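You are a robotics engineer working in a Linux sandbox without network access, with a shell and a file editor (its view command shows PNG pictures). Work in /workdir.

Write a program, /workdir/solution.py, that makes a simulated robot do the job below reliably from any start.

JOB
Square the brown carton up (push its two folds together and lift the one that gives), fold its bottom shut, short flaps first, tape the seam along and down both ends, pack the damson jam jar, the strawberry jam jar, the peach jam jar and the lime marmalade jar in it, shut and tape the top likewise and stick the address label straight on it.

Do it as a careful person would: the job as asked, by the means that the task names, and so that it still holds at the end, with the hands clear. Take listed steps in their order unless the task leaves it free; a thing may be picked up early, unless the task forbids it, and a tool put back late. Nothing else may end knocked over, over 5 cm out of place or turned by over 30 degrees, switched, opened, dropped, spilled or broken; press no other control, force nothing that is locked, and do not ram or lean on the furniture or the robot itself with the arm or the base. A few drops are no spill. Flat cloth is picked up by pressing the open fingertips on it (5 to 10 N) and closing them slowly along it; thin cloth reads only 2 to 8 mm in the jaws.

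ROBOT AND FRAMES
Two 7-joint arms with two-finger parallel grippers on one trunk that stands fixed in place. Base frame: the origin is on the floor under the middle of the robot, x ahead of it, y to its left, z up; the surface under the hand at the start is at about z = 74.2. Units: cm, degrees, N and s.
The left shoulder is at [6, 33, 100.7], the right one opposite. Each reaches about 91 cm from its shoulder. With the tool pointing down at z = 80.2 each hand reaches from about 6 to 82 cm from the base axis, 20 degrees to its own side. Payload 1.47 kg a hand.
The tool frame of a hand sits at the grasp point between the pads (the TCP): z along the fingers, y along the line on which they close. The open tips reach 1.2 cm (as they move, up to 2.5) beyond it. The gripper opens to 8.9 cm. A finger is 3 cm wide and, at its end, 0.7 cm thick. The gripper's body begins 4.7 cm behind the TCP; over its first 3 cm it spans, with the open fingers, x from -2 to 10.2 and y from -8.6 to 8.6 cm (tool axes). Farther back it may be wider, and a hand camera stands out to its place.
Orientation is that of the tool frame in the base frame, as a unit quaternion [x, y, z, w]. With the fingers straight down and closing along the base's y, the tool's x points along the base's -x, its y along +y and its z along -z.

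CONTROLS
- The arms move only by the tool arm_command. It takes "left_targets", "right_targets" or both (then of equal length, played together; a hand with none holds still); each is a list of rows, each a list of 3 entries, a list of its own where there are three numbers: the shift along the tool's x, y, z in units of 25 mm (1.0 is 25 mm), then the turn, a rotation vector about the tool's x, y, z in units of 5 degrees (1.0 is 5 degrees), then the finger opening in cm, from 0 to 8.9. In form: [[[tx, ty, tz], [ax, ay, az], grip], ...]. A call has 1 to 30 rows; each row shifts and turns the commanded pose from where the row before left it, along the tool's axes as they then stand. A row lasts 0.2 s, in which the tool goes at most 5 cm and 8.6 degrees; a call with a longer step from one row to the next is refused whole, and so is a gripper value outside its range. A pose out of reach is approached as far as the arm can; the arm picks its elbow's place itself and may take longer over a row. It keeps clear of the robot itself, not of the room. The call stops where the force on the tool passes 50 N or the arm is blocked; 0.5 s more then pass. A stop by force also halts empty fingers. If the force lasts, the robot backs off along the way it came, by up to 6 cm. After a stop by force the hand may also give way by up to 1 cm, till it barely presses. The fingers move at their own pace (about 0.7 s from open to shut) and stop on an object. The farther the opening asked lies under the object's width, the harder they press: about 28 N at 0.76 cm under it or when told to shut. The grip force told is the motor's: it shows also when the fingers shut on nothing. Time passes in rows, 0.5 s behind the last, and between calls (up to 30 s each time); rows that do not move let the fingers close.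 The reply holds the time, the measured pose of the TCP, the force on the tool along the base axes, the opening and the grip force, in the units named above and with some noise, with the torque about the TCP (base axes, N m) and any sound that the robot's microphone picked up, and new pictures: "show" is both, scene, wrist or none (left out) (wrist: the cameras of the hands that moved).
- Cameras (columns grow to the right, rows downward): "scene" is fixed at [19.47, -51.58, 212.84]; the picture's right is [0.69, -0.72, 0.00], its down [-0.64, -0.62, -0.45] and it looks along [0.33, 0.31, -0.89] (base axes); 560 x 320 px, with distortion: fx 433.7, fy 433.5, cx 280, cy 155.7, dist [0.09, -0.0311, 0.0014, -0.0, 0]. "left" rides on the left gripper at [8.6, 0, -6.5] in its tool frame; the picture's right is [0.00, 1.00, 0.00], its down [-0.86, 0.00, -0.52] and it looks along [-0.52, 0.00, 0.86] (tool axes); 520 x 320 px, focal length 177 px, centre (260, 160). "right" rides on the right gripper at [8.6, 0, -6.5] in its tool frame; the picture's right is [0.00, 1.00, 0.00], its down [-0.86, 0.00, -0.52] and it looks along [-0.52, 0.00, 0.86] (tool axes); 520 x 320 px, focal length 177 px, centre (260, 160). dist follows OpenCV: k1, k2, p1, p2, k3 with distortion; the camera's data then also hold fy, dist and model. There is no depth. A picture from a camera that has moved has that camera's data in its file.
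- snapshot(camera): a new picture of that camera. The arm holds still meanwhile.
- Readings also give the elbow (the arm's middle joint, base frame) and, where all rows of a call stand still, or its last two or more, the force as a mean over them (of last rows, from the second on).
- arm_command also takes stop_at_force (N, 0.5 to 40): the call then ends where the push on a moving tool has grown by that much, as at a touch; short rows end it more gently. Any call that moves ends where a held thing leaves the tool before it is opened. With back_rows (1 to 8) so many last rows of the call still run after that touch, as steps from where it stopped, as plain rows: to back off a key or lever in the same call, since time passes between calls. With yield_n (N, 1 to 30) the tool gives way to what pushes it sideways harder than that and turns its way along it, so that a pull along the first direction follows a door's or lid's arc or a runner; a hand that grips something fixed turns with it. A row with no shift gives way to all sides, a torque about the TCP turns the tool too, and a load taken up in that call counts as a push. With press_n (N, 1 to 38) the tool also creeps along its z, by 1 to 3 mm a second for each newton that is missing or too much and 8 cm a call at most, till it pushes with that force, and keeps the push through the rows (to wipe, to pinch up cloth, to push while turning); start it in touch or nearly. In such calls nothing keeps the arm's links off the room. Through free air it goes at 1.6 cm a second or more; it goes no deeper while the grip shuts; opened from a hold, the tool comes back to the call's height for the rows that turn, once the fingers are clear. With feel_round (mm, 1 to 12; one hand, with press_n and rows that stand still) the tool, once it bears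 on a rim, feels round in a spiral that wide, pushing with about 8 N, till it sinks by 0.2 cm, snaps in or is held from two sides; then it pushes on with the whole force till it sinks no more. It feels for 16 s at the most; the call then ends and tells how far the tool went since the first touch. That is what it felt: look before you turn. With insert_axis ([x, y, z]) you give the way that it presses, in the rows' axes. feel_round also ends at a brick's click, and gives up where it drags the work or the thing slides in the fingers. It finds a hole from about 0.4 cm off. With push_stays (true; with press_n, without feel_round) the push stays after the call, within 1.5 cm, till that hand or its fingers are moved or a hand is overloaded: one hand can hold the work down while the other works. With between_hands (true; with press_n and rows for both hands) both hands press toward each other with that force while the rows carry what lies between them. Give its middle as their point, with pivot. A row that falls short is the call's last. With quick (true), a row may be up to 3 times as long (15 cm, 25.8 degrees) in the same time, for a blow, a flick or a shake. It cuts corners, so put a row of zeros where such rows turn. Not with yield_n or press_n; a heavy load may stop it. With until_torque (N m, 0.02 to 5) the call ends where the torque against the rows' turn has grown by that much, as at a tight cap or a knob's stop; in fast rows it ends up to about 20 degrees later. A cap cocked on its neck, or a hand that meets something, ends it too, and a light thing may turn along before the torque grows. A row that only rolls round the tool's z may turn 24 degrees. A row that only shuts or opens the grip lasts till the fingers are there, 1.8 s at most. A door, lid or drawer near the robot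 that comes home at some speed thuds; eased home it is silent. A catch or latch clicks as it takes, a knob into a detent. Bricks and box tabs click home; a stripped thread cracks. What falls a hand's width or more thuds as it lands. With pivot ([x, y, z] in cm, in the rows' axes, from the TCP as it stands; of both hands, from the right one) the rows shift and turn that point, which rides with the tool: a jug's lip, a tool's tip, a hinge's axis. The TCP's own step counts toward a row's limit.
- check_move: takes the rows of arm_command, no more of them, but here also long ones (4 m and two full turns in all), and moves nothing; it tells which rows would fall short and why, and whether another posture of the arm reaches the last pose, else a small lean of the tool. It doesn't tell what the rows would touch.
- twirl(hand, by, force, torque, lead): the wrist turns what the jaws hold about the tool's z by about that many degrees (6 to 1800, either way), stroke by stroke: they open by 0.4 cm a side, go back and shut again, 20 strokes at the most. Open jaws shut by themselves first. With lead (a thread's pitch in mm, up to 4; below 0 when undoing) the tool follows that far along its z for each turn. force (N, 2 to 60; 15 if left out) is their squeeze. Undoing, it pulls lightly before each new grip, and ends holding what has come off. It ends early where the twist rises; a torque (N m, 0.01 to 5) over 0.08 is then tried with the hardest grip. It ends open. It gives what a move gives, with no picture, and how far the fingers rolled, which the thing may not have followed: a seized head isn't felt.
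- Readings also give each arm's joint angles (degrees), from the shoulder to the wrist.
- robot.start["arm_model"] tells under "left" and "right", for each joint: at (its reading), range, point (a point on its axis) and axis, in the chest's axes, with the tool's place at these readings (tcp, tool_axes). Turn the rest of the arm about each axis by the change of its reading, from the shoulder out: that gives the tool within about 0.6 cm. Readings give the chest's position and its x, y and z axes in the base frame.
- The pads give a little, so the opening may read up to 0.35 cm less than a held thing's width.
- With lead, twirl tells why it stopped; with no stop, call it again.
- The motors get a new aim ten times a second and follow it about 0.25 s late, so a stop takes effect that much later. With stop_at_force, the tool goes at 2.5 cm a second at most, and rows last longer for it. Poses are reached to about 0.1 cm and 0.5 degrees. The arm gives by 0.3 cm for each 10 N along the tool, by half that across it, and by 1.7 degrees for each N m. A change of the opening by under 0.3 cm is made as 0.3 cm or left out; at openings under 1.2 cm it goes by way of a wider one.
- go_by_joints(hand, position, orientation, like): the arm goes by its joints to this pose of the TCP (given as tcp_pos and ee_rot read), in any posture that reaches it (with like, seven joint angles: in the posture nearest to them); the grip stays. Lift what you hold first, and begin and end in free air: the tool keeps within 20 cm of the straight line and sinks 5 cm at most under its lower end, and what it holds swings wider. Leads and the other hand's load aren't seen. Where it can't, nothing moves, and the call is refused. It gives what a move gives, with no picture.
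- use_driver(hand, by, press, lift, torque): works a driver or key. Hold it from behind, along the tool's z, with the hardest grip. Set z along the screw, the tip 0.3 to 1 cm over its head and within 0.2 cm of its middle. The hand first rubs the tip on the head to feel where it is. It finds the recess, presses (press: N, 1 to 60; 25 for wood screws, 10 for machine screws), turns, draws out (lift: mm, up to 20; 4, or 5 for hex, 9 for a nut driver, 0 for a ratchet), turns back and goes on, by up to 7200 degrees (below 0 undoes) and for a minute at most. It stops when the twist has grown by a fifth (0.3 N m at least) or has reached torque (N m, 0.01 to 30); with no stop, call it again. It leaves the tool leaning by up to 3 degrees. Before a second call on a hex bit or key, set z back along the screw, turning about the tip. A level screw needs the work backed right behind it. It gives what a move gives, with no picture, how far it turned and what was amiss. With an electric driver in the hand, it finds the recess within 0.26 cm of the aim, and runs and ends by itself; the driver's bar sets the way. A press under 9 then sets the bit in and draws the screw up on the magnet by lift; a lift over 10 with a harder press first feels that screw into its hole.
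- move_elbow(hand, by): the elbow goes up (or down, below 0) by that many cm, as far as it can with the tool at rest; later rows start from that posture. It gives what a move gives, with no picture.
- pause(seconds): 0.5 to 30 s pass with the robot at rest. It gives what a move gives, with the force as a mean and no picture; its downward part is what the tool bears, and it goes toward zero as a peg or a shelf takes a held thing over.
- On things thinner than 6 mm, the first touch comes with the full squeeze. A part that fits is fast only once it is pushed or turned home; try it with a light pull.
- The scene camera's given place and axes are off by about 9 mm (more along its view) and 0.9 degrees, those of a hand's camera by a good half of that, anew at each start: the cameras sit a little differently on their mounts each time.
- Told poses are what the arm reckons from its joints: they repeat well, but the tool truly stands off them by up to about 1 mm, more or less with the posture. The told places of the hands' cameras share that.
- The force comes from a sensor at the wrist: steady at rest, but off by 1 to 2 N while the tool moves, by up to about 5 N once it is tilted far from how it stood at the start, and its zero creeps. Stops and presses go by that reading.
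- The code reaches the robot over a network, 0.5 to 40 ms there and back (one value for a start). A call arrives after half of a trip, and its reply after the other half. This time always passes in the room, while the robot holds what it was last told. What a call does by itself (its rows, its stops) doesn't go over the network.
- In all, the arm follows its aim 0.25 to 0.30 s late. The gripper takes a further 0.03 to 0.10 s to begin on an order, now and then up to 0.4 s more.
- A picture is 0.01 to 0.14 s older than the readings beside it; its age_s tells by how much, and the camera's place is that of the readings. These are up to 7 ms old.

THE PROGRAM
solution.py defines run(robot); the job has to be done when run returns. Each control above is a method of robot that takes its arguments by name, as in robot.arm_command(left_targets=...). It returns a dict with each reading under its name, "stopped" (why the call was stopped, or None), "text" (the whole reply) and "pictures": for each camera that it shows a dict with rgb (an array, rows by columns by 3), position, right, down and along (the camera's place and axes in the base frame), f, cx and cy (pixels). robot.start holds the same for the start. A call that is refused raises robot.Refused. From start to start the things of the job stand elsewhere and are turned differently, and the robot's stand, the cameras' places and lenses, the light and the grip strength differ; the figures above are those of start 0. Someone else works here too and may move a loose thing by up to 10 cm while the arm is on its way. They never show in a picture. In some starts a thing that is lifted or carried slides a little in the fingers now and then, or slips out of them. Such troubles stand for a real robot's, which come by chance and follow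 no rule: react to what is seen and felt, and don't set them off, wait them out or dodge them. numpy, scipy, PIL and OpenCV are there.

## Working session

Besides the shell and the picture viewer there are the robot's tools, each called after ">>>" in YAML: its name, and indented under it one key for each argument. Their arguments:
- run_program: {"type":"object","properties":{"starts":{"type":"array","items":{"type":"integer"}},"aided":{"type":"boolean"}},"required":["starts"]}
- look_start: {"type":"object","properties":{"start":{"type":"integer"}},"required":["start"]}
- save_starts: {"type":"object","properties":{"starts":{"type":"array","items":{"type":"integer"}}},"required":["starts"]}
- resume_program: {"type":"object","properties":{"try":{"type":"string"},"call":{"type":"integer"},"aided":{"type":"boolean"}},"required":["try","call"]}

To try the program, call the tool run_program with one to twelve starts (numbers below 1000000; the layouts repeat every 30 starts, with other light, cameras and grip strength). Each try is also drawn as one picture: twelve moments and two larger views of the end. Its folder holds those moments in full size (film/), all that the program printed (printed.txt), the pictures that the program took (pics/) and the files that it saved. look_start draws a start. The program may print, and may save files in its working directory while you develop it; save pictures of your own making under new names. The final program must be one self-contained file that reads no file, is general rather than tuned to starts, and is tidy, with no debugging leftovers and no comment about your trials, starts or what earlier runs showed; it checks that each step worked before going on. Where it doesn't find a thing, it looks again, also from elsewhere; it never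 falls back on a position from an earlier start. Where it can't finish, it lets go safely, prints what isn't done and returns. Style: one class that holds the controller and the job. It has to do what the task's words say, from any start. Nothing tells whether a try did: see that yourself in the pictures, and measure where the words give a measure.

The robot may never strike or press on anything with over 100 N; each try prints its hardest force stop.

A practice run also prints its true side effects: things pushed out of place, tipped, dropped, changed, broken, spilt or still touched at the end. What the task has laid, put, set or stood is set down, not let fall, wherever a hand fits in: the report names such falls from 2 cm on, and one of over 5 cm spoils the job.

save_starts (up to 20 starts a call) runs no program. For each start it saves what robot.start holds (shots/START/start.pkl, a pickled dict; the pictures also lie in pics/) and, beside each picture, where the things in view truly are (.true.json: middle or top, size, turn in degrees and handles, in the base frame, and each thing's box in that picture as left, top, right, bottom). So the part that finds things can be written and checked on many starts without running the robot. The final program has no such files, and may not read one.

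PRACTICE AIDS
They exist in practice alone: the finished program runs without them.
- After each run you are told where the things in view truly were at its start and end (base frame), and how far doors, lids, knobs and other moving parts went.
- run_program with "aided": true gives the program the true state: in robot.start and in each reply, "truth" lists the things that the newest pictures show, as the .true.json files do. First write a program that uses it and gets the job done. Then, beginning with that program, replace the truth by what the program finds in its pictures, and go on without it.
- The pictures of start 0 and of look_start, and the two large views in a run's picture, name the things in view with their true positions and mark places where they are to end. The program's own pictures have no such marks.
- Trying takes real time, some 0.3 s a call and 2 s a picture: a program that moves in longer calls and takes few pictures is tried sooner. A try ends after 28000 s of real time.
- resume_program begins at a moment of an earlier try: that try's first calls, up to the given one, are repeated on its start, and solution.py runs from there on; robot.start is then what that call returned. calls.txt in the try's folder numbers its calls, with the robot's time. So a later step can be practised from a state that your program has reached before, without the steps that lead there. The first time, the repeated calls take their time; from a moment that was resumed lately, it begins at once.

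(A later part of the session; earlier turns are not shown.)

```bash
cd /workdir && cat dev/p2_vision.py
```

```text
    # ---------------------------------------------------------------- seeing

    def view(self, hand, picture=None):
        """A hand camera's picture with its true place, and with the pixels that no hand or arm hides."""
        picture = picture or self.call('snapshot', camera=hand)['pictures'][hand]
        rgb = cv2.GaussianBlur(picture['rgb'].astype(np.float32) / 255, (0, 0), 0.7)
        view = corrected({'hand': hand, 'rgb': rgb, 'hsv': cv2.cvtColor(rgb * self.white[hand], cv2.COLOR_RGB2HSV), 'f': picture['f'],
                          'place': np.array(picture['position']), 'centre': np.array([picture['cx'], picture['cy']]),
                          'axes': np.column_stack([picture[axis] for axis in ('right', 'down', 'along')])},
                         self.camera_error[hand])
        other = HANDS[hand == 'left']
        position, axes = self.pose(other)
        forearm = np.vstack([block(joint, 6) for joint in (position - WRIST_LENGTH * axes[:, 2],
                                                           np.array(self.reading[other + '_elbow']))])
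        hidden = (placed(hand_shape(min(8.9, self.opening(hand)))[:4], *self.pose(hand))
                  + placed(hand_shape(min(8.9, self.opening(other))), position, axes) + [forearm])
        if self.carries(hand) in JARS:
            hidden += placed([drum(1.5 * Z, 3.2, 4)], *self.pose(hand))
        return {**view, 'clear': drawn(view, hidden) == 0}

    @staticmethod
    def camera_at(hand, target, offset, down=-X):
        """The pose of an open hand whose camera sees a target well clear of the fingers, from as near an offset as it can."""
        place = target + offset
        while True:
            axes = tool_axes(target - place, down) @ turned(Y, 15 + CAMERA_TILT) @ turned(Z, 180)
            pose = place - axes @ CAMERA_PLACE, axes, 8.9
            spare = reach_left_over(hand, pose)
            if 2.5 < spare < 42:
                return pose
            place = place + unit(SHOULDER[hand] + 10 * Z - place) * (1 if spare < 20 else -1)

    def look(self, hand, target, offset, down=-X):
        self.move(**{hand: self.camera_at(hand, target, offset, down)[:2 if self.carries(hand) else 3]})
        return self.view(hand)

    def survey(self):
        """Look over the table from several places: find the mat and the jars, and calibrate the hands' cameras."""
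        views = [self.view(hand, self.robot.start['pictures'][hand]) for hand in HANDS]
        for hand in HANDS:
            self.rest(hand)
        for target in ([62, -22, MAT_TOP], [55, -40, MAT_TOP], [55, 0, MAT_TOP]):
            views.append(self.look('right', np.array(target), [-3, 0, 48]))
            self.mat = self.fit_mat(views[-1])
            if self.mat is not None:
                break
        self.need(self.mat is not None, 'the packing mat is not to be seen')
        overview, targets = len(views) - 1, {'left': self.mat + 33 * Y, 'right': self.mat - 17 * Y}
        for offset, twist in (((-5, 4, 29), 60), ((-24, 5, 27), -5), ((-7, 0, 40), -10)):
            for hand, target in targets.items():
                self.go(hand, self.camera_at(hand, target, np.multiply(offset, [1, SIDE[hand], 1]),
                                             -heading(SIDE[hand] * twist)), ELBOW_UP)
            views += [self.view(hand) for hand in HANDS]
        views = self.calibrated(views)
        self.mat = self.fit_mat(views[overview])
        self.mark('mat', self.mat)
        self.set_carton(self.mat, -Y, 'flat')
        self.gun = self.fit_gun(views[-1])
        for view in views[-4::2]:
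            self.note_jars(view)
            self.label = self.fit_label(view, LABEL_HEIGHT) or self.label
        self.rest('left')

    def calibrated(self, views):
        """Set the cameras' errors and tints from the first views, and give these views as they truly are."""
        self.camera_error = mount_errors(views)
        self.mark('calibrated', *self.camera_error.values())
        for view in views[-2:]:
            table = view['clear'] & (drawn(view, [block(self.mat, [16, 45, 0])]) > 0) & coloured(view, 'grey')
            tint = np.median(view['rgb'][table & (view['hsv'][..., 2] < 0.95)], axis=0)
            self.white[view['hand']] = tint.mean() / tint
        return [{**corrected(view, self.camera_error[view['hand']]),
                 'hsv': cv2.cvtColor(view['rgb'] * self.white[view['hand']], cv2.COLOR_RGB2HSV)} for view in views]

    @staticmethod
    def fit_mat(view):
        """The middle of the green mat; or None."""
        green = [on_level(view, patch, MAT_TOP) for patch in patches(coloured(view, 'mat'), 300)]
        if not green or len(green[0]) < 1000:
            return None
        points = np.vstack([part for part in green if np.linalg.norm(part.mean(0) - green[0].mean(0)) < 45])
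        covered = grown(coloured(view, 'card') | coloured(view, 'red'), 2)
        values, _ = fit([(coloured(view, 'mat'), view['clear'] & ~covered)],
                        lambda values: [drawn(view, [block(np.r_[values, MAT_TOP], MAT_HALF_SIZE)])],
                        np.percentile(points[:, :2], [0.5, 99.5], axis=0).mean(0), [5, 5])
        return np.r_[values, MAT_TOP]

    def on_table(self, point):
        return abs(point[0] - self.mat[0]) < 19 and -45 < point[1] - self.mat[1] < 56

    def near_mat(self, point):
        return abs(point[0] - self.mat[0]) < 18 and abs(point[1] - self.mat[1]) < 28

    def fit_carton(self, view, stance, any_flaps):
        """How well the carton, standing so, fits a picture, and then its middle, direction, skew and upper flaps' leans."""
        def outline(values):
            leans = np.array([self.leans[0], values[4:]] if stance == 'upright' else [values[4:], self.leans[1]])
            return [drawn(view, placed(carton_shape(stance, values[3], leans), np.r_[values[:2], height], turned(Z, values[2])))]

        height = MAT_TOP + MIDDLE_HEIGHT[stance]
        may_skew = stance in ('flat', 'on flaps') and (any_flaps or self.leans[0].min() < 30)
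        card = grown(~grown(~coloured(view, 'card'), 1), 1)
        card = ~grown(~grown(card, 3), 3)
        counts = view['clear'] & (card | ~binary_fill_holes(card))
        if self.gun:
            counts = counts & (drawn(view, placed([drum(GUN_ROLL, 6, 3)], self.gun[0], turned(Z, self.gun[1]))) == 0)
        places = [np.r_[self.middle[:2], bearing(self.u)]]
        for patch in patches(card & counts, 1500)[:3]:
            points = on_level(view, patch, height + (0 if stance == 'flat' else LID))
            place, size, angle = cv2.minAreaRect(points[:, :2].astype(np.float32))
            turn = (angle + 90 * (size[1] > size[0]) - bearing(self.u) + 90) % 180 - 90
            if self.near_mat(place):
                places += [np.r_[place, bearing(self.u) + more] for more in (turn, 0)]
        flaps = self.leans[int(stance == 'upright')]
        guesses = [flaps] + [[flaps[0], 0, 0], [flaps[0], 45, 45]] * any_flaps
        spread = np.r_[9, 9, 30, 10 if may_skew else 0.3, np.maximum(0.1 + 40 * any_flaps, -flaps / 3)]
        best = 0, stance, None
        for place in places:
            for guess in guesses:
                values, agreement = fit([(card, counts)], outline, np.r_[place, 0, guess], spread)
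                self.mark('carton fit', stance, values, agreement)
                if agreement > best[0] and self.near_mat(values):
                    best = agreement, stance, values
            if best[0] > GOOD_FIT:
                break
        return best

    def find_carton(self, beside_left=False, any_flaps=False):
        """Look where the carton is, in which of the stances that it may have, and on request how its flaps lean."""
        for aside in (0, 0, 8 * Z - 6 * X, 8 * Z - 10 * Y):
            offset = {'flat': -2 * X + 32 * Z, 'lying': -17 * X + 27 * Z, 'on flaps': -3 * X + 35 * Z,
                      'upright': -1 * X + 41 * Z}[self.stance]
            offset, down = (8 * self.u - 4 * self.v + 28 * Z, -self.v) if beside_left else (offset, -X)
            view = self.look('right', self.middle, offset + aside, down)
            agreement, stance, values = max((self.fit_carton(view, stance, any_flaps) for stance in self.possible_stances),
                                            key=lambda one: one[0])
            if agreement > GOOD_FIT:
                before = self.middle
                self.set_carton(values, heading(values[2]), stance)
                if np.linalg.norm(self.middle - before) < 6:
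                    self.skew, self.possible_stances = values[3], {stance}
                    if any_flaps:
                        self.upper_flaps()[:] = np.minimum(90, values[4:])
                    return view
        self.need(False, 'the carton is not to be seen as it should stand')

    def fit_gun(self, view):
        """The middle and the direction of the tape gun where it lies; or None."""
        def outline(values):
            return [drawn(view, placed(gun_shape(), np.r_[values[:2], GUN_HEIGHT], turned(Z, values[2])))]

        red = coloured(view, 'red')
        parts = [on_level(view, patch, GUN_HEIGHT + 2).mean(0) for patch in patches(red & view['clear'], 150)[:5]]
        found = []
        for core, handle in itertools.permutations(parts, 2):
            if 8 < np.linalg.norm(core - handle) < 16 and self.on_table(core):
                yaw = bearing(core - handle) - 11
                guess = np.r_[(core - turned(Z, yaw) @ GUN_ROLL)[:2], yaw]
                found.append(fit([(red, view['clear'])], outline, guess, [3, 3, 20], (5, 2)))
        values, agreement = max(found, key=lambda one: one[1], default=(None, 0))
        self.mark('gun fit', values, agreement)
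        return (np.r_[values[:2], GUN_HEIGHT], values[2]) if agreement > 0.7 else None

    def find_gun(self):
        place = self.gun[0] if self.gun else self.mat - 32 * Y
        for offset in ([-6, 0, 32], [-6, 0, 32], [-10, 0, 45], [-10, 15, 45], [-10, -15, 45]):
            found = self.fit_gun(self.look('right', place, offset))
            if found and np.linalg.norm(found[0] - place) < 6:
                self.gun = found
                return
            place = found[0] if found else place
        self.need(False, 'the tape gun is not to be seen')

    def find_gun_in_hand(self):
        """Look how the gun hangs between the fingers, and so where its roller is. Tells whether it is well held."""
        view, (position, axes) = self.view('right'), self.pose('right')

        def in_hand(sag, along, deeper):
            turn = turned(Y, -sag) @ DOWN
            return turn @ ([along, 0, deeper] - GUN_GRIP), turn

        def outline(values):
            return [drawn(view, placed(placed(gun_shape()[:1], *in_hand(*values)), position, axes))]

        counts = view['clear'] & ~grown(drawn(view, placed(placed(gun_shape()[1:], *in_hand(GUN_SAG, 0, 0)), position, axes)) > 0, 8)
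        values, agreement = fit([(coloured(view, 'red'), counts)], outline, [GUN_SAG, 0, 0], [10, 2, 0.3])
        self.mark('gun in hand', values, agreement)
        place, turn = in_hand(*values)
        self.gun_axes, self.roller = turn @ DOWN, place + turn @ GUN_ROLLER
        return agreement > 0.8 and abs(values[0] - GUN_SAG) < 10 and abs(values[1]) < 2.5

    def fit_jar(self, view, name):
        """The middle of a jar that stands upright on the table; or None."""
        def outline(values):
            return [drawn(view, [drum(np.r_[values, height], JAR_RADIUS - 0.1, JAR_HEIGHT / 2)])]

        seen, height, found = coloured(view, name), TABLE_TOP + JAR_HEIGHT / 2, []
        for patch in patches(seen & view['clear'], 60)[:6]:
            guess = on_level(view, patch, TABLE_TOP + 0.7 * JAR_HEIGHT).mean(0)
            at_carton = all(abs([self.u, self.v] @ (guess - self.middle)) < [HALF_LENGTH + 2, HALF_WIDTH + 2])
            if not self.on_table(guess) or at_carton or (self.gun and np.linalg.norm(guess - self.gun[0]) < 16):
                continue
            lid = drawn(view, [drum(np.r_[guess[:2], TABLE_TOP + JAR_HEIGHT], JAR_RADIUS + 0.6, 0)]) > 0
            paper = (outline(guess[:2])[0] > 0) & ~lid & ~seen
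            found.append(fit([(seen, view['clear'] & ~paper)], outline, guess[:2], [2, 2], (5, 2)))
        values, agreement = max(found, key=lambda one: one[1], default=(None, 0))
        self.mark('fit ' + name, values, agreement)
        return np.r_[values, height] if agreement > 0.6 else None

    def note_jars(self, view):
        for name in JARS:
            place = None if name in self.packed else self.fit_jar(view, name)
            if place is not None:
                self.jars[name] = place

    def look_into_carton(self):
        """Find the open carton, and note where in it (s, t) the jars are."""
        view, lids = self.find_carton(), JAR_HEIGHT - SHORT_HINGE
        inside = drawn(view, [block(self.at(0, 0, lids), [HALF_LENGTH, HALF_WIDTH, 0], turned(Z, bearing(self.u)))]) > 0.5
        self.packed = {}
        for name in self.lifted:
            for patch in patches(coloured(view, name) & inside & view['clear'], 90)[:1]:
                self.packed[name] = [self.u, self.v] @ (on_level(view, patch, self.middle[2] + lids).mean(0) - self.middle)
                self.jars.pop(name, None)
        self.mark('packed', *self.packed.values(), 0)

    @staticmethod
    def stripes(view, height):
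        """The middle and the crosswise direction of each red patch on a level that could be the label's stripe."""
        found = []
        for patch in patches(grown(coloured(view, 'red'), 2), 80)[:8]:
            points = on_level(view, patch, height)[:, :2]
            variances, directions = np.linalg.eigh(np.cov(points.T))
            width, length = np.sqrt(12 * np.abs(variances))
            if 5 < length < 11 and width < 3.5:
                found.append(np.r_[points.mean(0), (bearing(directions[:, 0]) + 90) % 180 - 90])
        return found

    def fit_label(self, view, height):
        """The middle and the direction of the label, lying level; or None."""
        def outline(values):
            return [drawn(view, [block(np.r_[values[:2], height], LABEL_HALF_SIZE, turned(Z, values[2]))])]

        found, value = [], view['hsv'][..., 2]
        for guess in filter(self.on_table, self.stripes(view, height)):
            paper = coloured(view, 'grey') & (value > 0.62 * np.percentile(value[outline(guess)[0] > 0], 80))
            printed = drawn(view, [block(np.r_[guess[:2], height], LABEL_HALF_SIZE - [1.2, 0.8, 0], turned(Z, guess[2]))])
            found.append(fit([(paper | (printed > 0), view['clear'])], outline, guess, [1.5, 1.5, 6], (3, 1.5)))
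        values, agreement = max(found, key=lambda one: one[1], default=(None, 0))
        self.mark('label fit', values, agreement)
        return (np.r_[values[:2], height], values[2]) if agreement > 0.7 else None

    def shows_tape(self, view, stations):
        """Whether the carton's colour is much deeper at each of these places (s, h) on the seam than beside it."""
        def depth(s, t, h):
            column, row = project(view, self.at(s, t, h))
            return cv2.getRectSubPix(view['hsv'][..., 1], (3, 3), (column, row)).mean()

        more = [min(depth(s, t, h) for t in (-0.5, 0.5)) - min(depth(s, t, h) for t in (-5.2, 5.2)) for s, h in stations]
        self.mark('tape', np.array(more))
        return min(more) > 0.08
```

```bash
cd /workdir && cat dev/p3_box.py
```

```text
    # ---------------------------------------------------------------- places

    def at(self, s, t, h):
        return self.middle + s * self.u + t * self.v + h * Z

    def set_carton(self, place, u, state):
        self.middle = np.array([place[0], place[1], MAT_TOP + MIDDLE_HEIGHT[state]])
        self.u, self.v, self.stance = u, np.cross(Z, u), state
        self.possible_stances.add(state)

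    def room_for(self, pose, touching):
        """How far a hand at this pose stays from the things on the table, but for the one that it is to touch."""
        def gap(middle, half, yaw=0):
            beyond = abs((points - middle) @ turned(Z, yaw)) - half
            return (np.linalg.norm(np.maximum(beyond, 0), axis=1) + np.minimum(beyond.max(1), 0)).min()

        points = pose[0] + hand_outline(pose[2]) @ pose[1].T
        gaps = {'leaflets': gap(self.mat + [33, 0, 10], [15, 80, 10]),
                'carton': gap(self.at(0, 0, 3.3), [10.4, 7.4 - FLAP * sin(self.leans[1].min()), 8.3], bearing(self.u))}
        if self.gun:
            gaps['tape gun'] = gap(self.gun[0], [15.3, 6.3, 2.9], self.gun[1])
        if self.label:
            gaps['feeder'] = gap(self.label[0] + 1.4 * heading(self.label[1]) - 4 * Z, [7.3, 6, 4.2], self.label[1])
        for name, place in self.jars.items():
            apart = np.linalg.norm((points - place)[:, :2], axis=1) - JAR_RADIUS
            gaps[name] = np.maximum(apart, points[:, 2] - place[2] - JAR_HEIGHT / 2).min()
        return min(size for name, size in gaps.items() if name != touching)

    def best_on_mat(self, merit):
        return max((self.mat + [x, y, 0] for x in range(-8, 5) for y in range(-5, 8)), key=merit)

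    def turning_place(self):
        """Where both hands have reach and room at the carton's ends all through a turn."""
        def merit(place):
            poses = [item for roll, height in ((ROLL, 8.9), (ROLL + 90, 7.4))
                     for item in self.clamping(place + height * Z, -Y, roll, 12).items()]
            spare = [min(reach_left_over(hand, pose) - 1.5, self.room_for(pose, 'carton'), 2) for hand, pose in poses]
            return min(spare) + 0.1 * sum(spare) - 0.03 * (place[0] - 57) ** 2 - 0.004 * (place[1] - self.mat[1]) ** 2

        return self.best_on_mat(merit)

    def working_place(self):
        """Place and direction of the carton that suit the left hand's hold and the right hand's pass with the gun."""
        def merit(place):
            left, right = (np.linalg.norm((place - SHOULDER[hand])[:2]) for hand in HANDS)
            jars = min((np.linalg.norm((place - jar)[:2]) for jar in self.jars.values()), default=30)
            return -(max(0, left - 77) ** 2 + 2 * (right - 55.5) ** 2 + 2 * max(0, 25 - jars) ** 2
                     + 0.05 * (place[1] - self.mat[1]) ** 2 + 30 * (place[0] < self.mat[0] - 7))

        place = self.best_on_mat(merit)
        return place, heading(bearing(place - SHOULDER['right']) - 53)

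    # ---------------------------------------------------------------- squaring up and turning

    def lay_out(self):
        """Slide the flat carton, under two fingertips, to where both hands can get at its folds."""
        goal = np.array([np.clip(57, self.mat[0] - 7, self.mat[0] - 1), self.mat[1] - 3.7, self.middle[2]])
        for _ in range(4):
            if np.linalg.norm(self.middle - goal) < 1.3 and abs(bearing(self.v)) < 3:
                return
            touch = by_tips(self.at(0, 0, 0), leaning(X, 0, self.v), 7)
            self.move(right=[moved(touch, 12 * Z), moved(touch, 2 * Z)])
            self.move(right=moved(touch, -Z), stop_at_force=4)
            self.move(right=(np.r_[goal[:2], self.pose('right')[0][2]], DOWN), step=1, turn=3, press_n=6)
            self.shift('right', 6 * Z)
            self.mark('dragged')
            self.set_carton(goal, -Y, 'flat')
            self.find_carton()
        self.need(np.linalg.norm(self.middle - goal) < 3, 'the flat carton would not slide into place')

    def square_up(self):
        """Push the folds together, lift the right one, and fold the walls over till they stay square."""
        u, v = self.u, self.v

        back = np.interp(np.linalg.norm((self.middle - SHOULDER['left'])[:2]), [76, 90], [0, 25])

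        def left_axes(tilt):
            return turned(u, back * np.interp(tilt, [8, 40], [1, 0.6])) @ leaning(-u, tilt, v)

        def squeeze(force, rows, lift=0.0):
            self.move(left=(None,), right=(self.pose('right')[0] + lift * Z,), rows=rows, press_n=force,
                      between_hands=True)
            return np.linalg.norm(self.tips('left') - self.tips('right'))

        start = {hand: by_tips(self.at(-SIDE[hand] * (FLAT_HALF_LENGTH + 1.7), 0, 0.9), axes)
                 for hand, axes in (('left', left_axes(8)), ('right', leaning(-u, 3, v)))}
        self.move(**{hand: [moved(pose, 14 * Z), pose] for hand, pose in start.items()})
        for hand in HANDS:
            self.shift(hand, -3 * Z, stop_at_force=3)
            self.shift(hand, 0.1 * Z)
        self.mark('floor')
        squeeze(12, 8)
        flat = squeeze(12, 4, lift=1)
        self.mark('flat')
        squeeze(22, 5)
        for force, lift in ((22, 3), (28, 0), (33, 0), (38, 0), (38, 1)):
            gave = squeeze(force, 8, lift) < flat - 0.3
            self.mark('lifted')
            if gave:
                break
        self.need(gave, 'no fold of the carton gave')
        self.possible_stances.add('lying')
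        squeeze(7, 8)
        self.mark('eased')
        stop = self.tips('left')
        hinge = stop + (2 * HALF_LENGTH + 0.9) * u
        hinge[2] = MAT_TOP + CARD
        first = np.degrees(np.arcsin((self.tips('right')[2] + 0.75 - hinge[2]) / (2 * HALF_WIDTH)))

        def slide(angle):
            return u * np.interp(angle, [25, 70], [0, 7])

        def on_fold(angle, off=0.0):
            axes = leaning(u, np.interp(angle, [20, 60, 85, 135], [-3, 10, 5, -30]), v)
            fold = hinge + slide(angle) + (2 * HALF_WIDTH + off) * (cos(angle) * u + sin(angle) * Z)
            return by_tips(fold + 0.95 * axes[:, 1] + np.interp(angle, [20, 50], [0.75, 1.4]) * axes[:, 2], axes)

        angles = np.linspace(first, 86, 13)[1:]
        self.move(left=[by_tips(stop + slide(a), left_axes(np.interp(a, [35, 85], [8, 40]))) for a in angles],
                  right=[on_fold(a) for a in angles])
        self.mark('arc')
        self.move(left=[(self.pose('left')[0] - 3 * u + 14 * Z,), (self.pose('left')[0] - 14 * u + 24 * Z,)])
        self.move(right=[on_fold(a) for a in np.linspace(90, 131, 11)], on=True)
        self.mark('over')
        self.call('pause', seconds=8)
        way = [on_fold(*step) for step in ((126, 0.6), (122, 1), (118, 1.4), (114, 1.8), (110, 2.4), (106, 3.2))]
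        self.move(right=way + [moved(way[-1], 3 * u + 10 * Z)], on=True)
        self.mark('released')
        self.set_carton(hinge + slide(90) - (HALF_LENGTH + 1.5) * u, u, 'lying')
        self.find_carton()
        self.need(self.stance == 'lying', 'the carton sprang back flat')

    @staticmethod
    def clamping(point, u, roll, gap):
        """Both hands' shut fingers on the carton's ends, `gap` from a point between them and rolled about u."""
        v = np.cross(Z, u)
        out, poses = cos(roll) * Z + sin(roll) * v, {}
        for hand in HANDS:
            axes = tool_axes(SIDE[hand] * cos(40) * u - sin(40) * out, cos(roll) * v - sin(roll) * Z)
            pad = 0.7 * axes[:, 1] * np.sign(axes[:, 1] @ out)
            poses[hand] = by_tips(point - SIDE[hand] * gap * u - pad, axes)
        return poses

    def turn_carton(self, hold, state, carry):
        """Take the carton between the hands and turn it a quarter, its near side going up.

        `hold` is the (t, h) of the points on its ends, and `carry` how high they are carried.
        """
        def both(poses, **options):
            return self.move(**{hand: [pose[hand] for pose in poses] for hand in HANDS}, **options)

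        clamp, point, u, half = self.clamping, self.at(0, *hold), self.u, HALF_LENGTH + CARD
        for hand, pose in clamp(point + 28 * Z, u, ROLL, half + 8).items():
            self.go(hand, pose, ELBOW_WIDE[hand])
        both([clamp(point + 9 * Z, u, ROLL, half + 3), clamp(point, u, ROLL, half + 2)])
        both([clamp(point, u, ROLL, half + 0.3)], step=0.6)
        self.move(left=(None,), right=(None,), rows=8, press_n=10, between_hands=True)
        self.mark('clamped')
        slack = [self.pose(hand)[0] - pose[0] for hand, pose in clamp(point, u, ROLL, half).items()]
        point, half = point + (slack[0] + slack[1]) / 2, half + (slack[1] - slack[0]) @ u / 2
        self.set_carton(self.turning_place(), -Y, state)
        end = self.at(0, hold[1], -hold[0])
        way = [clamp(np.r_[(point + (end - point) * f)[:2], MAT_TOP + carry], unit(u + (self.u - u) * f), 90 * f + ROLL, half)
               for f in np.linspace(0, 1, 13)]
        both(way, step=2, press_n=10, between_hands=True)
        self.mark('turned')
        self.need(np.linalg.norm(self.tips('left') - self.tips('right')) > 2 * half - 2, 'the carton slipped out of the hands')
        both([clamp(end + 0.3 * Z, self.u, ROLL + 90, half)], step=2, press_n=10, between_hands=True)
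        both([clamp(end - 0.4 * Z, self.u, ROLL + 90, half)], step=0.3)
        self.mark('down')
        both([clamp(end, self.u, ROLL + 90, half + 1.6)], step=0.8)
        both([clamp(end + 16 * Z - 5 * X, self.u, 0, half + 4)])
        for hand in HANDS:
            self.rest(hand)

    def swivel(self):
        """Drag the open carton by its near long flap to the working place."""
        place, u = self.working_place()
        start, first = self.middle, self.u
        if np.linalg.norm((place - start)[:2]) < 2.5 and first @ u > cos(6):
            return

        def on_flap(f, lift, opening):
            along = unit(first + (u - first) * f)
            middle = np.r_[(start + (place - start) * f)[:2], start[2]]
            tips = middle - (HALF_WIDTH + CARD / 2) * np.cross(Z, along) + (7.6 + lift) * Z
            return by_tips(tips, leaning(X, 0, along))[:2] + (opening,)

        self.move(right=[on_flap(0, 9, 4), on_flap(0, 0, 4)])
        self.need(0.2 < self.grip('right', 0) < 0.7, 'the right hand missed the near flap')
        self.mark('pinched')
        self.move(right=[on_flap(f, 0, 0) for f in np.linspace(0, 1, 9)], step=1.5, turn=5)
        self.grip('right', 4)
        self.shift('right', 9 * Z)
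        self.set_carton(place, u, self.stance)
        self.find_carton()

    def swivel_shut(self):
        """Drag the shut carton to the turning place, each hand pressing on one end of its lid."""
        start, first, place = self.middle, self.u, self.turning_place()
        if np.linalg.norm((place - start)[:2]) < 3 and -first[1] > cos(8):
            return

        def on_lid(hand, f, height):
            u = unit(first + (-Y - first) * f)
            middle = np.r_[(start + (place - start) * f)[:2], start[2]]
            v = np.cross(Z, u)
            axes = leaning(-u, 40, v) if hand == 'left' else leaning(-v, 25, v)
            return by_tips(middle - SIDE[hand] * 7 * u + (LID + height) * Z, axes)

        self.move(**{hand: [on_lid(hand, 0, 12), on_lid(hand, 0, 1.6)] for hand in HANDS}, hold=2)
        height = {}
        for hand in HANDS:
            self.need(self.bear(hand, -6 * Z, self.force(hand)), 'a hand missed the lid of the carton')
            height[hand] = self.aim[hand][0][2] - on_lid(hand, 0, 0)[0][2]
        self.mark('on lid')
        self.move(**{hand: [on_lid(hand, f, height[hand]) for f in np.linspace(0, 1, 9)] for hand in HANDS},
                  step=1.2, turn=4, on=True)
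        self.mark('swivelled')
        self.move(**{hand: on_lid(hand, 1, 10) for hand in HANDS})
        self.rest('left')
        self.set_carton(place, -Y, self.stance)
        self.find_carton()

    # ---------------------------------------------------------------- flaps

    def upper_flaps(self):
        return self.leans[int(self.stance == 'upright')]

    @staticmethod
    def against_flap(hinge, out, axes, angle, radius):
        """Shut fingers on a flap that stands `angle` from upright, to fold it away from the side `out`."""
        along, face = cos(angle) * Z - sin(angle) * out, cos(angle) * out + sin(angle) * Z
        flat = np.degrees(np.arctan2(-axes[2, 2], -axes[:, 2] @ out))
        radius = min(5.6, radius + 1.5 * (1 - cos(angle - flat)) * np.sign(flat - angle))
        return by_tips(hinge + radius * along + face * (CARD + 1.5 * abs(face @ axes[:, 0]) + 0.7 * abs(face @ axes[:, 1])),
                       axes)

    def pinching_flap(self, angle, opening, back=0.0, s=-7, slant=60):
        """The left hand on the far long flap, which leans in by an angle; the fingers slant toward its right end."""
        along, face = cos(angle) * Z - sin(angle) * self.v, cos(angle) * self.v + sin(angle) * Z
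        axes = tool_axes(sin(slant) * self.u - cos(slant) * along, along)
        tips = self.at(s, HALF_WIDTH, LONG_HINGE) + CARD / 2 * face + 4.9 * along
        return by_tips(tips - back * axes[:, 2], axes)[:2] + (opening,)

    def pinch_far_flap(self, pose):
        self.move(left=pose, step=2)
        self.need(0.2 < self.grip('left', 0) < 0.7, 'the left hand missed the far flap')
        self.mark('pinched')

    def fold_short_flaps(self, over):
        """Fold both short flaps in at once, and so far that they stay low when let go."""
        u = self.u
        back = np.interp(np.linalg.norm((self.middle - SHOULDER['right'])[:2]), [55, 61, 66], [5, 16, 24])
        axes = {'left': leaning(-u, 40, u), 'right': leaning(-self.v, back, u)}

        def way(hand, angles):
            hinge = self.at(-SIDE[hand] * HALF_LENGTH, 5 * sin(back) * (hand == 'right'), SHORT_HINGE)
            return [self.against_flap(hinge, -SIDE[hand] * u, axes[hand], angle, 4.6) for angle in angles]

        self.move(**{hand: [moved(way(hand, [-18])[0], 5.5 * Z)] + way(hand, [-18]) for hand in HANDS})
        self.mark('short ready')
        self.move(**{hand: way(hand, np.linspace(0, over, 9)) for hand in HANDS}, step=1.2)
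        self.mark('short over')
        self.call('pause', seconds=20)
        self.move(**{hand: way(hand, over - np.arange(15, 61, 15)) for hand in HANDS}, step=1.5, on=True)
        self.move(left=(self.pose('left')[0] + 10 * Z - 10 * u + 8 * self.v,), right=(self.pose('right')[0] + 10 * Z,))
        self.upper_flaps()[0] = 55
        self.mark('short released')

    def fold_long_flaps(self):
        """Fold the long flaps over the short ones; the right hand ends holding the near one down."""
        u, v, (near, far) = self.u, self.v, -self.upper_flaps()[1:]

        def on_short_flaps(height, opening):
            return by_tips(self.at(0, -2.4, LONG_HINGE + height), leaning(u, 0, -v), opening)

        def on_near_flap(s, angle):
            return self.against_flap(self.at(s, -HALF_WIDTH, LONG_HINGE), -v, leaning(-v, 25, -v), angle, 4.9)

        ready = self.pinching_flap(-far, 4, back=7)
        self.move(left=[moved(ready, 5 * Z), ready], right=[on_short_flaps(10, 8.9), on_short_flaps(4.5, 8.9)])
        self.move(right=[on_short_flaps(3, 8.9), on_short_flaps(1.5, 8.2), on_short_flaps(-0.4, 7.6)], step=1)
        self.mark('shorts held')
        self.pinch_far_flap(self.pinching_flap(-far, 4))
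        if not self.move(left=[self.pinching_flap(angle, 0) for angle in np.linspace(-far, 56, 9)[1:]], turn=5, stop_at_force=13):
            self.move(left=self.pinching_flap(-far, 0), turn=5)
            self.need(False, 'the far flap would not fold')
        self.mark('far flap')
        self.move(right=on_short_flaps(2, 7.6), step=1)
        ready = on_near_flap(-2, -20 - near)
        self.move(right=[on_short_flaps(10, 7.6), moved(ready, 9 * Z - 2.5 * v), moved(ready, -2.5 * v), ready])
        self.mark('near ready')
        self.move(right=[on_near_flap(-2, angle) for angle in np.arange(75, -near - 1, -15)[::-1]], step=1.2)
        self.mark('near flap')
        self.move(right=[on_near_flap(-2, angle) for angle in (60, 45, 25)]
                  + [on_near_flap(4.5, angle) for angle in (25, 45, 60, 75, 90, 96)], step=1.5, on=True)
        self.mark('near held')
        self.move(left=[self.pinching_flap(angle, 0) for angle in (48, 40, 30)], turn=5, on=True)
        self.grip('left', 2.5)
        self.move(left=self.pinching_flap(30, 2.5, back=6), step=2)

    def hold_flaps_down(self):
        """Press both half shut long flaps flat with the left hand's two fingers, and keep them so."""
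        def on_long_flaps(angle):
            axes = leaning(-self.u, 50, Z)
            t, h = HALF_WIDTH - 5.2 * sin(angle) + CARD * cos(angle), LONG_HINGE + 5.2 * cos(angle) + CARD * sin(angle)
            return by_tips(self.at(-6, 0, h) + 1.5 * axes[:, 0], axes, min(8.9, 2 * t))

        self.move(left=[moved(on_long_flaps(20), 4 * Z), on_long_flaps(20)])
        free = self.force('left')
        self.mark('over')
        self.move(left=[on_long_flaps(angle) for angle in (30, 45, 60, 75, 90, 93)], step=0.6, hold=2)
        self.upper_flaps()[:] = 90
        self.mark('hold')
        if self.tips('right')[2] < self.middle[2] + LID + 5:
            self.shift('right', 12 * Z - 10 * self.v)
        self.need(self.bear('left', -18 * Z, free), 'the left hand missed the long flaps')
        self.mark('shut')

    def splay_long_flaps(self):
        """Bend both long flaps outward at once, to make room for the gripper."""
        def on_near_flap(angle):
            hinge = self.at(0, -HALF_WIDTH - CARD, LONG_HINGE)
            return self.against_flap(hinge, self.v, leaning(-self.v, 8, -self.v), angle, 4.9)

        def on_far_flap(angle, opening, back=0.0):
            return self.pinching_flap(-0.9 * angle, opening, back, s=-4, slant=40)

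        def bend(angles, **options):
            self.move(left=[on_far_flap(angle, 0) for angle in angles], right=[on_near_flap(angle) for angle in angles],
                      step=1.3, turn=5, **options)

        self.move(left=[on_far_flap(0, 4, 12), on_far_flap(0, 4, 5)],
                  right=[moved(on_near_flap(-14), 6 * Z), on_near_flap(-14)])
        self.pinch_far_flap(on_far_flap(0, 4))
        bend(np.linspace(0, 70, 7))
        self.mark('splayed')
        self.call('pause', seconds=6)
        bend((55, 40, 25), on=True)
        self.leans[1, 1:] = -33, -28
        self.grip('left', 3)
        self.move(left=[on_far_flap(25, 3, 5), on_far_flap(25, 3, 14)],
                  right=[on_near_flap(5), moved(on_near_flap(5), 10 * Z)])
        self.rest('left')
```

```bash
cd /workdir && cat dev/p4_tape.py dev/p5_jars.py
```

```text
    # ---------------------------------------------------------------- taping

    def holding_gun(self, s, h, tilt):
        """The right hand's pose with the roller at s along the seam, h above the lid, and the handle tilted ahead."""
        axes = tool_axes(self.v, sin(tilt) * self.u - cos(tilt) * Z) @ self.gun_axes.T
        return self.at(s, 0, LID + h) - axes @ self.roller, axes, 0.0

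    def on_gun(self, lift, opening):
        middle, yaw = self.gun
        return middle + turned(Z, yaw) @ GUN_GRIP + lift * Z, turned(Z, yaw) @ DOWN @ turned(Y, GUN_LEAN), opening

    def over_gun(self):
        """The gun hanging nose down above its place."""
        return self.on_gun(22, 0)[0] - 2 * X, leaning(-X, 10, X), 0.0

    def take_gun(self):
        self.rest('right')
        self.find_gun()
        self.go('right', self.over_gun(), ELBOW_OUT)
        for _ in range(4):
            self.move(right=self.on_gun(8, 6.5))
            before, self.gun = self.gun, self.fit_gun(self.view('right')) or self.gun
            if np.linalg.norm(self.gun[0] - before[0]) < 1.5:
                break
        self.move(right=self.on_gun(4.5, 6.5))
        self.need(self.move(right=self.on_gun(0, 6.5), stop_at_force=12), 'the fingers came down on the tape gun')
        self.mark('at gun')
        self.need(1.7 < self.grip('right', 0) < 2.8, 'the fingers missed the handle of the tape gun')
        self.held, self.gun_home = ('right', 'tape gun'), self.gun_home or self.gun
        self.move(right=[self.on_gun(5, 0), self.over_gun()])
        self.mark('gun level')

    def bring_gun(self):
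        """Get the gun, well held, to the carton's right end."""
        if self.held:
            self.put_gun_back()
        self.find_carton(beside_left=True)
        self.take_gun()
        self.need(self.find_gun_in_hand(), 'the tape gun hangs askew in the fingers')
        self.gun_aside()
        self.move(right=self.holding_gun(ROLLER_AT_WALL + 3, 4, 3), turn=6)
        self.need(self.find_gun_in_hand(), 'the tape gun hangs askew in the fingers')

    def gun_aside(self):
        self.go('right', self.holding_gun(ROLLER_AT_WALL + 8, 12, 35), WRIST_ROLLED)

    def put_gun_back(self):
        self.gun = self.gun_home
        self.go('right', self.over_gun(), ELBOW_OUT)
        self.move(right=[self.on_gun(7, 0), self.on_gun(2.5, 0)])
        self.held = None
        self.move(right=self.on_gun(0, 0), step=0.7, hold=2)
        self.mark('gun down')
        self.grip('right', 6.5)
        self.move(right=[self.on_gun(7, 6.5), self.over_gun()[:2]])
        self.rest('right')

    def roller_place(self):
        position, axes = self.pose('right')
        place = position + axes @ self.roller - self.at(0, 0, LID)
        return np.array([place @ self.u, place[2]])

    def roll_to(self, place, tilt, side, force, free):
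        """Roll the gun to a place (s, h), pressed on card that faces at the angle `side` from u.

        Gives the card's push on the roller, along u and upward.
        """
        face = cos(side) * self.u + sin(side) * Z
        pose = self.holding_gun(*place, tilt)
        across = np.cross(self.v, pose[1] @ self.roller)
        give = ARM_GIVE * face + WRIST_GIVE * across * (across @ face)
        self.move(right=moved(pose, -force * give), step=0.5, turn=3, hold=1, on=True)
        push = self.force('right') - free
        self.mark('roll %.1f %.1f %d %d' % (*place, tilt, side) + ' f=%.1f,%.1f' % (push @ self.u, push[2]))
        return np.array([push @ self.u, push[2]])

    def roll_along(self, side, stations, force, free):
        """Roll over a flat face of the carton through stations (s or h, tilt)."""
        face = np.array([cos(side), sin(side)])
        for station, tilt in stations:
            for _ in range(5):
                place = np.where(abs(face) > 0.5, self.roller_place(), station)
                bears = self.roll_to(place, tilt, side, force, free) @ face > 0.45 * force
                if bears:
                    break
            self.need(bears, 'the roller does not bear on the carton')

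    def roll_round(self, corner, first, tilts, free):
        """Roll round the edge where the roller's ways along two faces meet, from the face at the angle `first`.

        The push is light and the way widens when it grows, or the roller would lodge in the step under the lid.
        """
        centre, radius = corner - EDGE_RADIUS * np.sign(corner), EDGE_RADIUS
        for side, tilt in zip(np.linspace(first, first + 90, 6), np.linspace(*tilts, 6)):
            for _ in range(5):
                push = np.linalg.norm(self.roll_to(centre + radius * heading(side)[:2], tilt, side, 3, free))
                if push < 6:
                    break
                radius += 0.2

    def anchoring(self):
        """The left fingertips on the lid beside the gun's way, as near the carton's middle as they reach."""
        axes = tool_axes(0.73 * self.u - 0.46 * self.v - 0.5 * Z, self.v + 0.55 * Z)
        poses = [by_tips(self.at(s, 5.8, LID + 0.9), axes) for s in range(0, -7, -1)]
        return next((pose for pose in poses if reach_left_over('left', pose) > 2.5), poses[-1])

    def raise_elbow(self):
        if self.reading['right_elbow'][2] < 126:
            self.call('move_elbow', hand='right', by=20)

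    def tape_seam(self):
        """Roll the tape up the right end, along the seam and down the left end, and cut it there."""
        u, v, gun, wall = self.u, self.v, self.holding_gun, ROLLER_AT_WALL
        self.move(right=[gun(wall + 2, -6, 3), gun(wall + 1.3, -6, 3)], step=2, hold=2)
        free = self.force('right')
        self.roll_along(0, [(h, 3) for h in (-6, -6, -4.5, -3, -1.5)], 6, free)
        middle = self.roller_place()[0] - wall
        self.roll_round(np.array([middle + wall, ROLLER_RADIUS + 0.2]), 0, (3, 18), free)
        self.roll_along(90, [(s, 18) for s in (9.3, 8, 6.3, 4.4, 2.5)], 9, free)
        self.mark('half way')
        anchor = self.anchoring()
        self.move(left=[(self.pose('left')[0] + 2.5 * Z - 1.5 * u,), moved(anchor, 3 * Z - 5 * u), moved(anchor, 1.2 * Z)],
                  step=3, hold=2, on=True)
        self.need(self.bear('left', -22 * Z, self.force('left'), travel=3), 'the left hand missed the lid')
        self.mark('anchored')
        self.roll_along(90, [(middle + s, 24 - 2.8 * s) for s in (0, -2, -4, -6, -7.5, -8.8)], 8, free)
        self.raise_elbow()
        self.roll_round(np.array([middle - wall, self.roller_place()[1]]), 90, (48, 54), free)
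        self.raise_elbow()
        self.roll_along(180, [(h, 54) for h in (-0.9, -2.4, -3.9, -5.4, -6.8)], 6, free)
        self.mark('down near wall')
        self.raise_elbow()
        self.sounds = ''
        for tilt in (48, 44, 41, 38, 35):
            if 'snap' not in self.sounds:
                self.roll_along(180, [(-6.8, tilt)], 5, free)
        self.move(right=[gun(middle - wall - 3, -6.8, 42)], step=1, hold=2, on=True)
        self.mark('cut')
        self.move(left=[moved(anchor, 4 * Z), moved(anchor, 10 * Z - 9 * u + 8 * v)], on=True)
        self.move(right=[gun(-wall - 3, 4, 42), gun(-wall, 12, 42)])
        self.rest('left')
        self.gun_aside()

    def is_taped(self):
        """Look whether tape lies along the whole seam and down both ends."""
        if not self.shows_tape(self.find_carton(), [(s, LID) for s in range(-9, 10, 3)]):
            return False
        for hand, offset, down in (('right', 12 * self.u + 14 * Z - 6 * self.v, -self.v), ('left', 10 * Z - 16 * self.u, -self.u)):
            view = self.look(hand, self.at(-SIDE[hand] * HALF_LENGTH, 0, 3), offset, down)
            self.rest(hand)
            if not self.shows_tape(view, [(-SIDE[hand] * (HALF_LENGTH + CARD), LID - depth) for depth in (1, 2, 3)]):
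                return False
        return True


    # ---------------------------------------------------------------- jars

    def jar_grasp(self, hand, name, place, tilts):
        """The roomiest pose in reach from which a hand grips a jar by its top: (merit, pose, tilt); or None."""
        found, ahead = [], bearing(place - SHOULDER[hand])
        for tilt, turn in itertools.product(tilts, range(-90, 91, 15)):
            pose = place + (JAR_GRIP_HEIGHT - JAR_HEIGHT / 2) * Z, leaning(-heading(ahead + turn), tilt, heading(ahead + turn)), 7.2
            if min(reach_left_over(hand, pose), reach_left_over(hand, moved(pose, 12 * Z))) > 2.5:
                room = self.room_for(pose, name)
                if room > -0.8:
                    found.append((min(room, 2.5) - abs(turn) / 100 - tilt / 60, pose, tilt))
        return max(found, key=lambda one: one[0], default=None)

    def find_jar(self, name):
        """Look over the jars' side of the table, from one place after another, till this jar is seen."""
        self.jars.pop(name, None)
        for hand, ahead, left in (('left', -6, 34), ('left', 4, 42), ('right', -6, 8), ('right', -4, -22)):
            self.note_jars(self.look(hand, self.mat + [ahead, left, 0], [-8, 0, 38]))
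            self.rest(hand)
            if name in self.jars:
                return
        self.need(False, f'the {name} is not to be seen standing on the table')

    def take_jar(self, hand, name, tilts):
        """Grip a jar and lift it over the others. Gives the hand's tilt; or None if the jar is out of its reach."""
        for _ in range(5):
            grasp = self.jar_grasp(hand, name, self.jars[name], tilts)
            if grasp is None:
                return None
            pose = grasp[1]
            self.move(**{hand: [(np.r_[self.pose(hand)[0][:2], max(100, self.pose(hand)[0][2])],),
                                self.raised(hand, pose), moved(pose, 10 * Z)]})
            view = self.view(hand)
            before, place = self.jars.pop(name), self.fit_jar(view, name)
            self.need(place is not None, f'the {name} is not where it was')
            self.note_jars(view)
            if np.linalg.norm(place - before) < 1.5:
                break
        pose = moved(pose, place - before)
        del self.jars[name]
        self.move(**{hand: moved(pose, 4.5 * Z)})
        self.need(self.move(**{hand: pose}, stop_at_force=6), f'the fingers came down on the {name}')
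        self.need(4 < self.grip(hand, 0) < 5.5, f'the fingers missed the {name}')
        self.mark('jar gripped')
        self.held = hand, name
        self.lifted.add(name)
        self.shift(hand, 9.5 * Z, step=3)
        return grasp[2]

    @staticmethod
    def raised(hand, pose):
        """A pose lifted above the carton's flaps, and drawn toward the shoulder as far as the arm's length asks."""
        pose = (np.r_[pose[0][:2], 99], *pose[1:])
        while reach_left_over(hand, pose) < 2.5:
            pose = moved(pose, unit((SHOULDER[hand] - pose[0]) * [1, 1, 0]))
        return pose

    def set_jar_down(self, hand, pose, way_in):
        """Lower the jar along a direction till it stands, let it go, and draw the hand out the same way."""
        landed = not self.move(**{hand: (pose[0] + 1.5 * way_in, pose[1])}, stop_at_force=4)
        self.mark('jar down')
        self.need(landed and self.pose(hand)[0][2] < pose[0][2] + 2.2, 'a jar did not get down to its place')
        self.held = None
        self.grip(hand, self.opening(hand) + 1.2)
        self.shift(hand, -9 * way_in, step=2)

    def hand_on(self, name, tilt):
        """Let the left hand stand a jar where the right one reaches it."""
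        held_at = self.take_jar('left', name, (0, 20, 35))
        self.need(held_at is not None, f'neither hand reaches the {name}')
        found = []
        for x, y in itertools.product(range(-12, 4, 3), range(13, 42, 3)):
            place = self.mat + [x, y, JAR_HEIGHT / 2]
            if all(np.linalg.norm(place - there) > 7.5 for other, there in self.jars.items() if other != name):
                put = self.jar_grasp('left', name, place, [held_at])
                take = put and self.jar_grasp('right', name, place, [tilt])
                if take:
                    found.append((min(put[0], take[0]) + 0.02 * x - 2 * (abs(y - MAT_HALF_SIZE[1]) < 2.6), put[1], place))
        _, pose, place = max(found, key=lambda one: one[0])
        self.move(left=(pose[0] + 9.5 * Z, pose[1]), step=3.5, turn=6)
        self.shift('left', -5 * Z)
        self.set_jar_down('left', pose, -Z)
        self.jars[name] = place
        self.shift('left', 8 * Z - 5 * X + 5 * Y)
        self.rest('left')

    def pack_jar(self, name):
        """Stand a jar at a free place in the carton. The hand leans inward so that its links pass the short flap."""
        def room(slot):
            return min([6] + [np.linalg.norm(slot[:2] - other) for other in self.packed.values()])

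        if name in self.packed:
            return
        s, t, tilt = max(np.array(JAR_SLOTS), key=room)
        if not self.held:
            if name not in self.jars:
                self.find_jar(name)
            if self.take_jar('right', name, [tilt]) is None:
                self.rest('right')
                self.hand_on(name, tilt)
                self.need(self.take_jar('right', name, [tilt]) is not None, f'the right hand does not reach the {name}')
        lean = turned(self.v, -12 * np.sign(s))
        pose = self.at(s, t, JAR_GRIP_HEIGHT + 0.2 - SHORT_HINGE), lean @ leaning(-self.v, tilt, self.v)
        way_in = -lean @ Z
        self.move(right=[self.raised('right', self.pose('right')), (pose[0] - 19 * way_in, pose[1])], step=3.5, turn=6)
        self.mark('over carton')
        self.set_jar_down('right', pose, way_in)
        self.shift('right', 10 * Z)
        self.look_into_carton()
        self.need(name in self.packed, f'the {name} is not to be seen in the carton')
```

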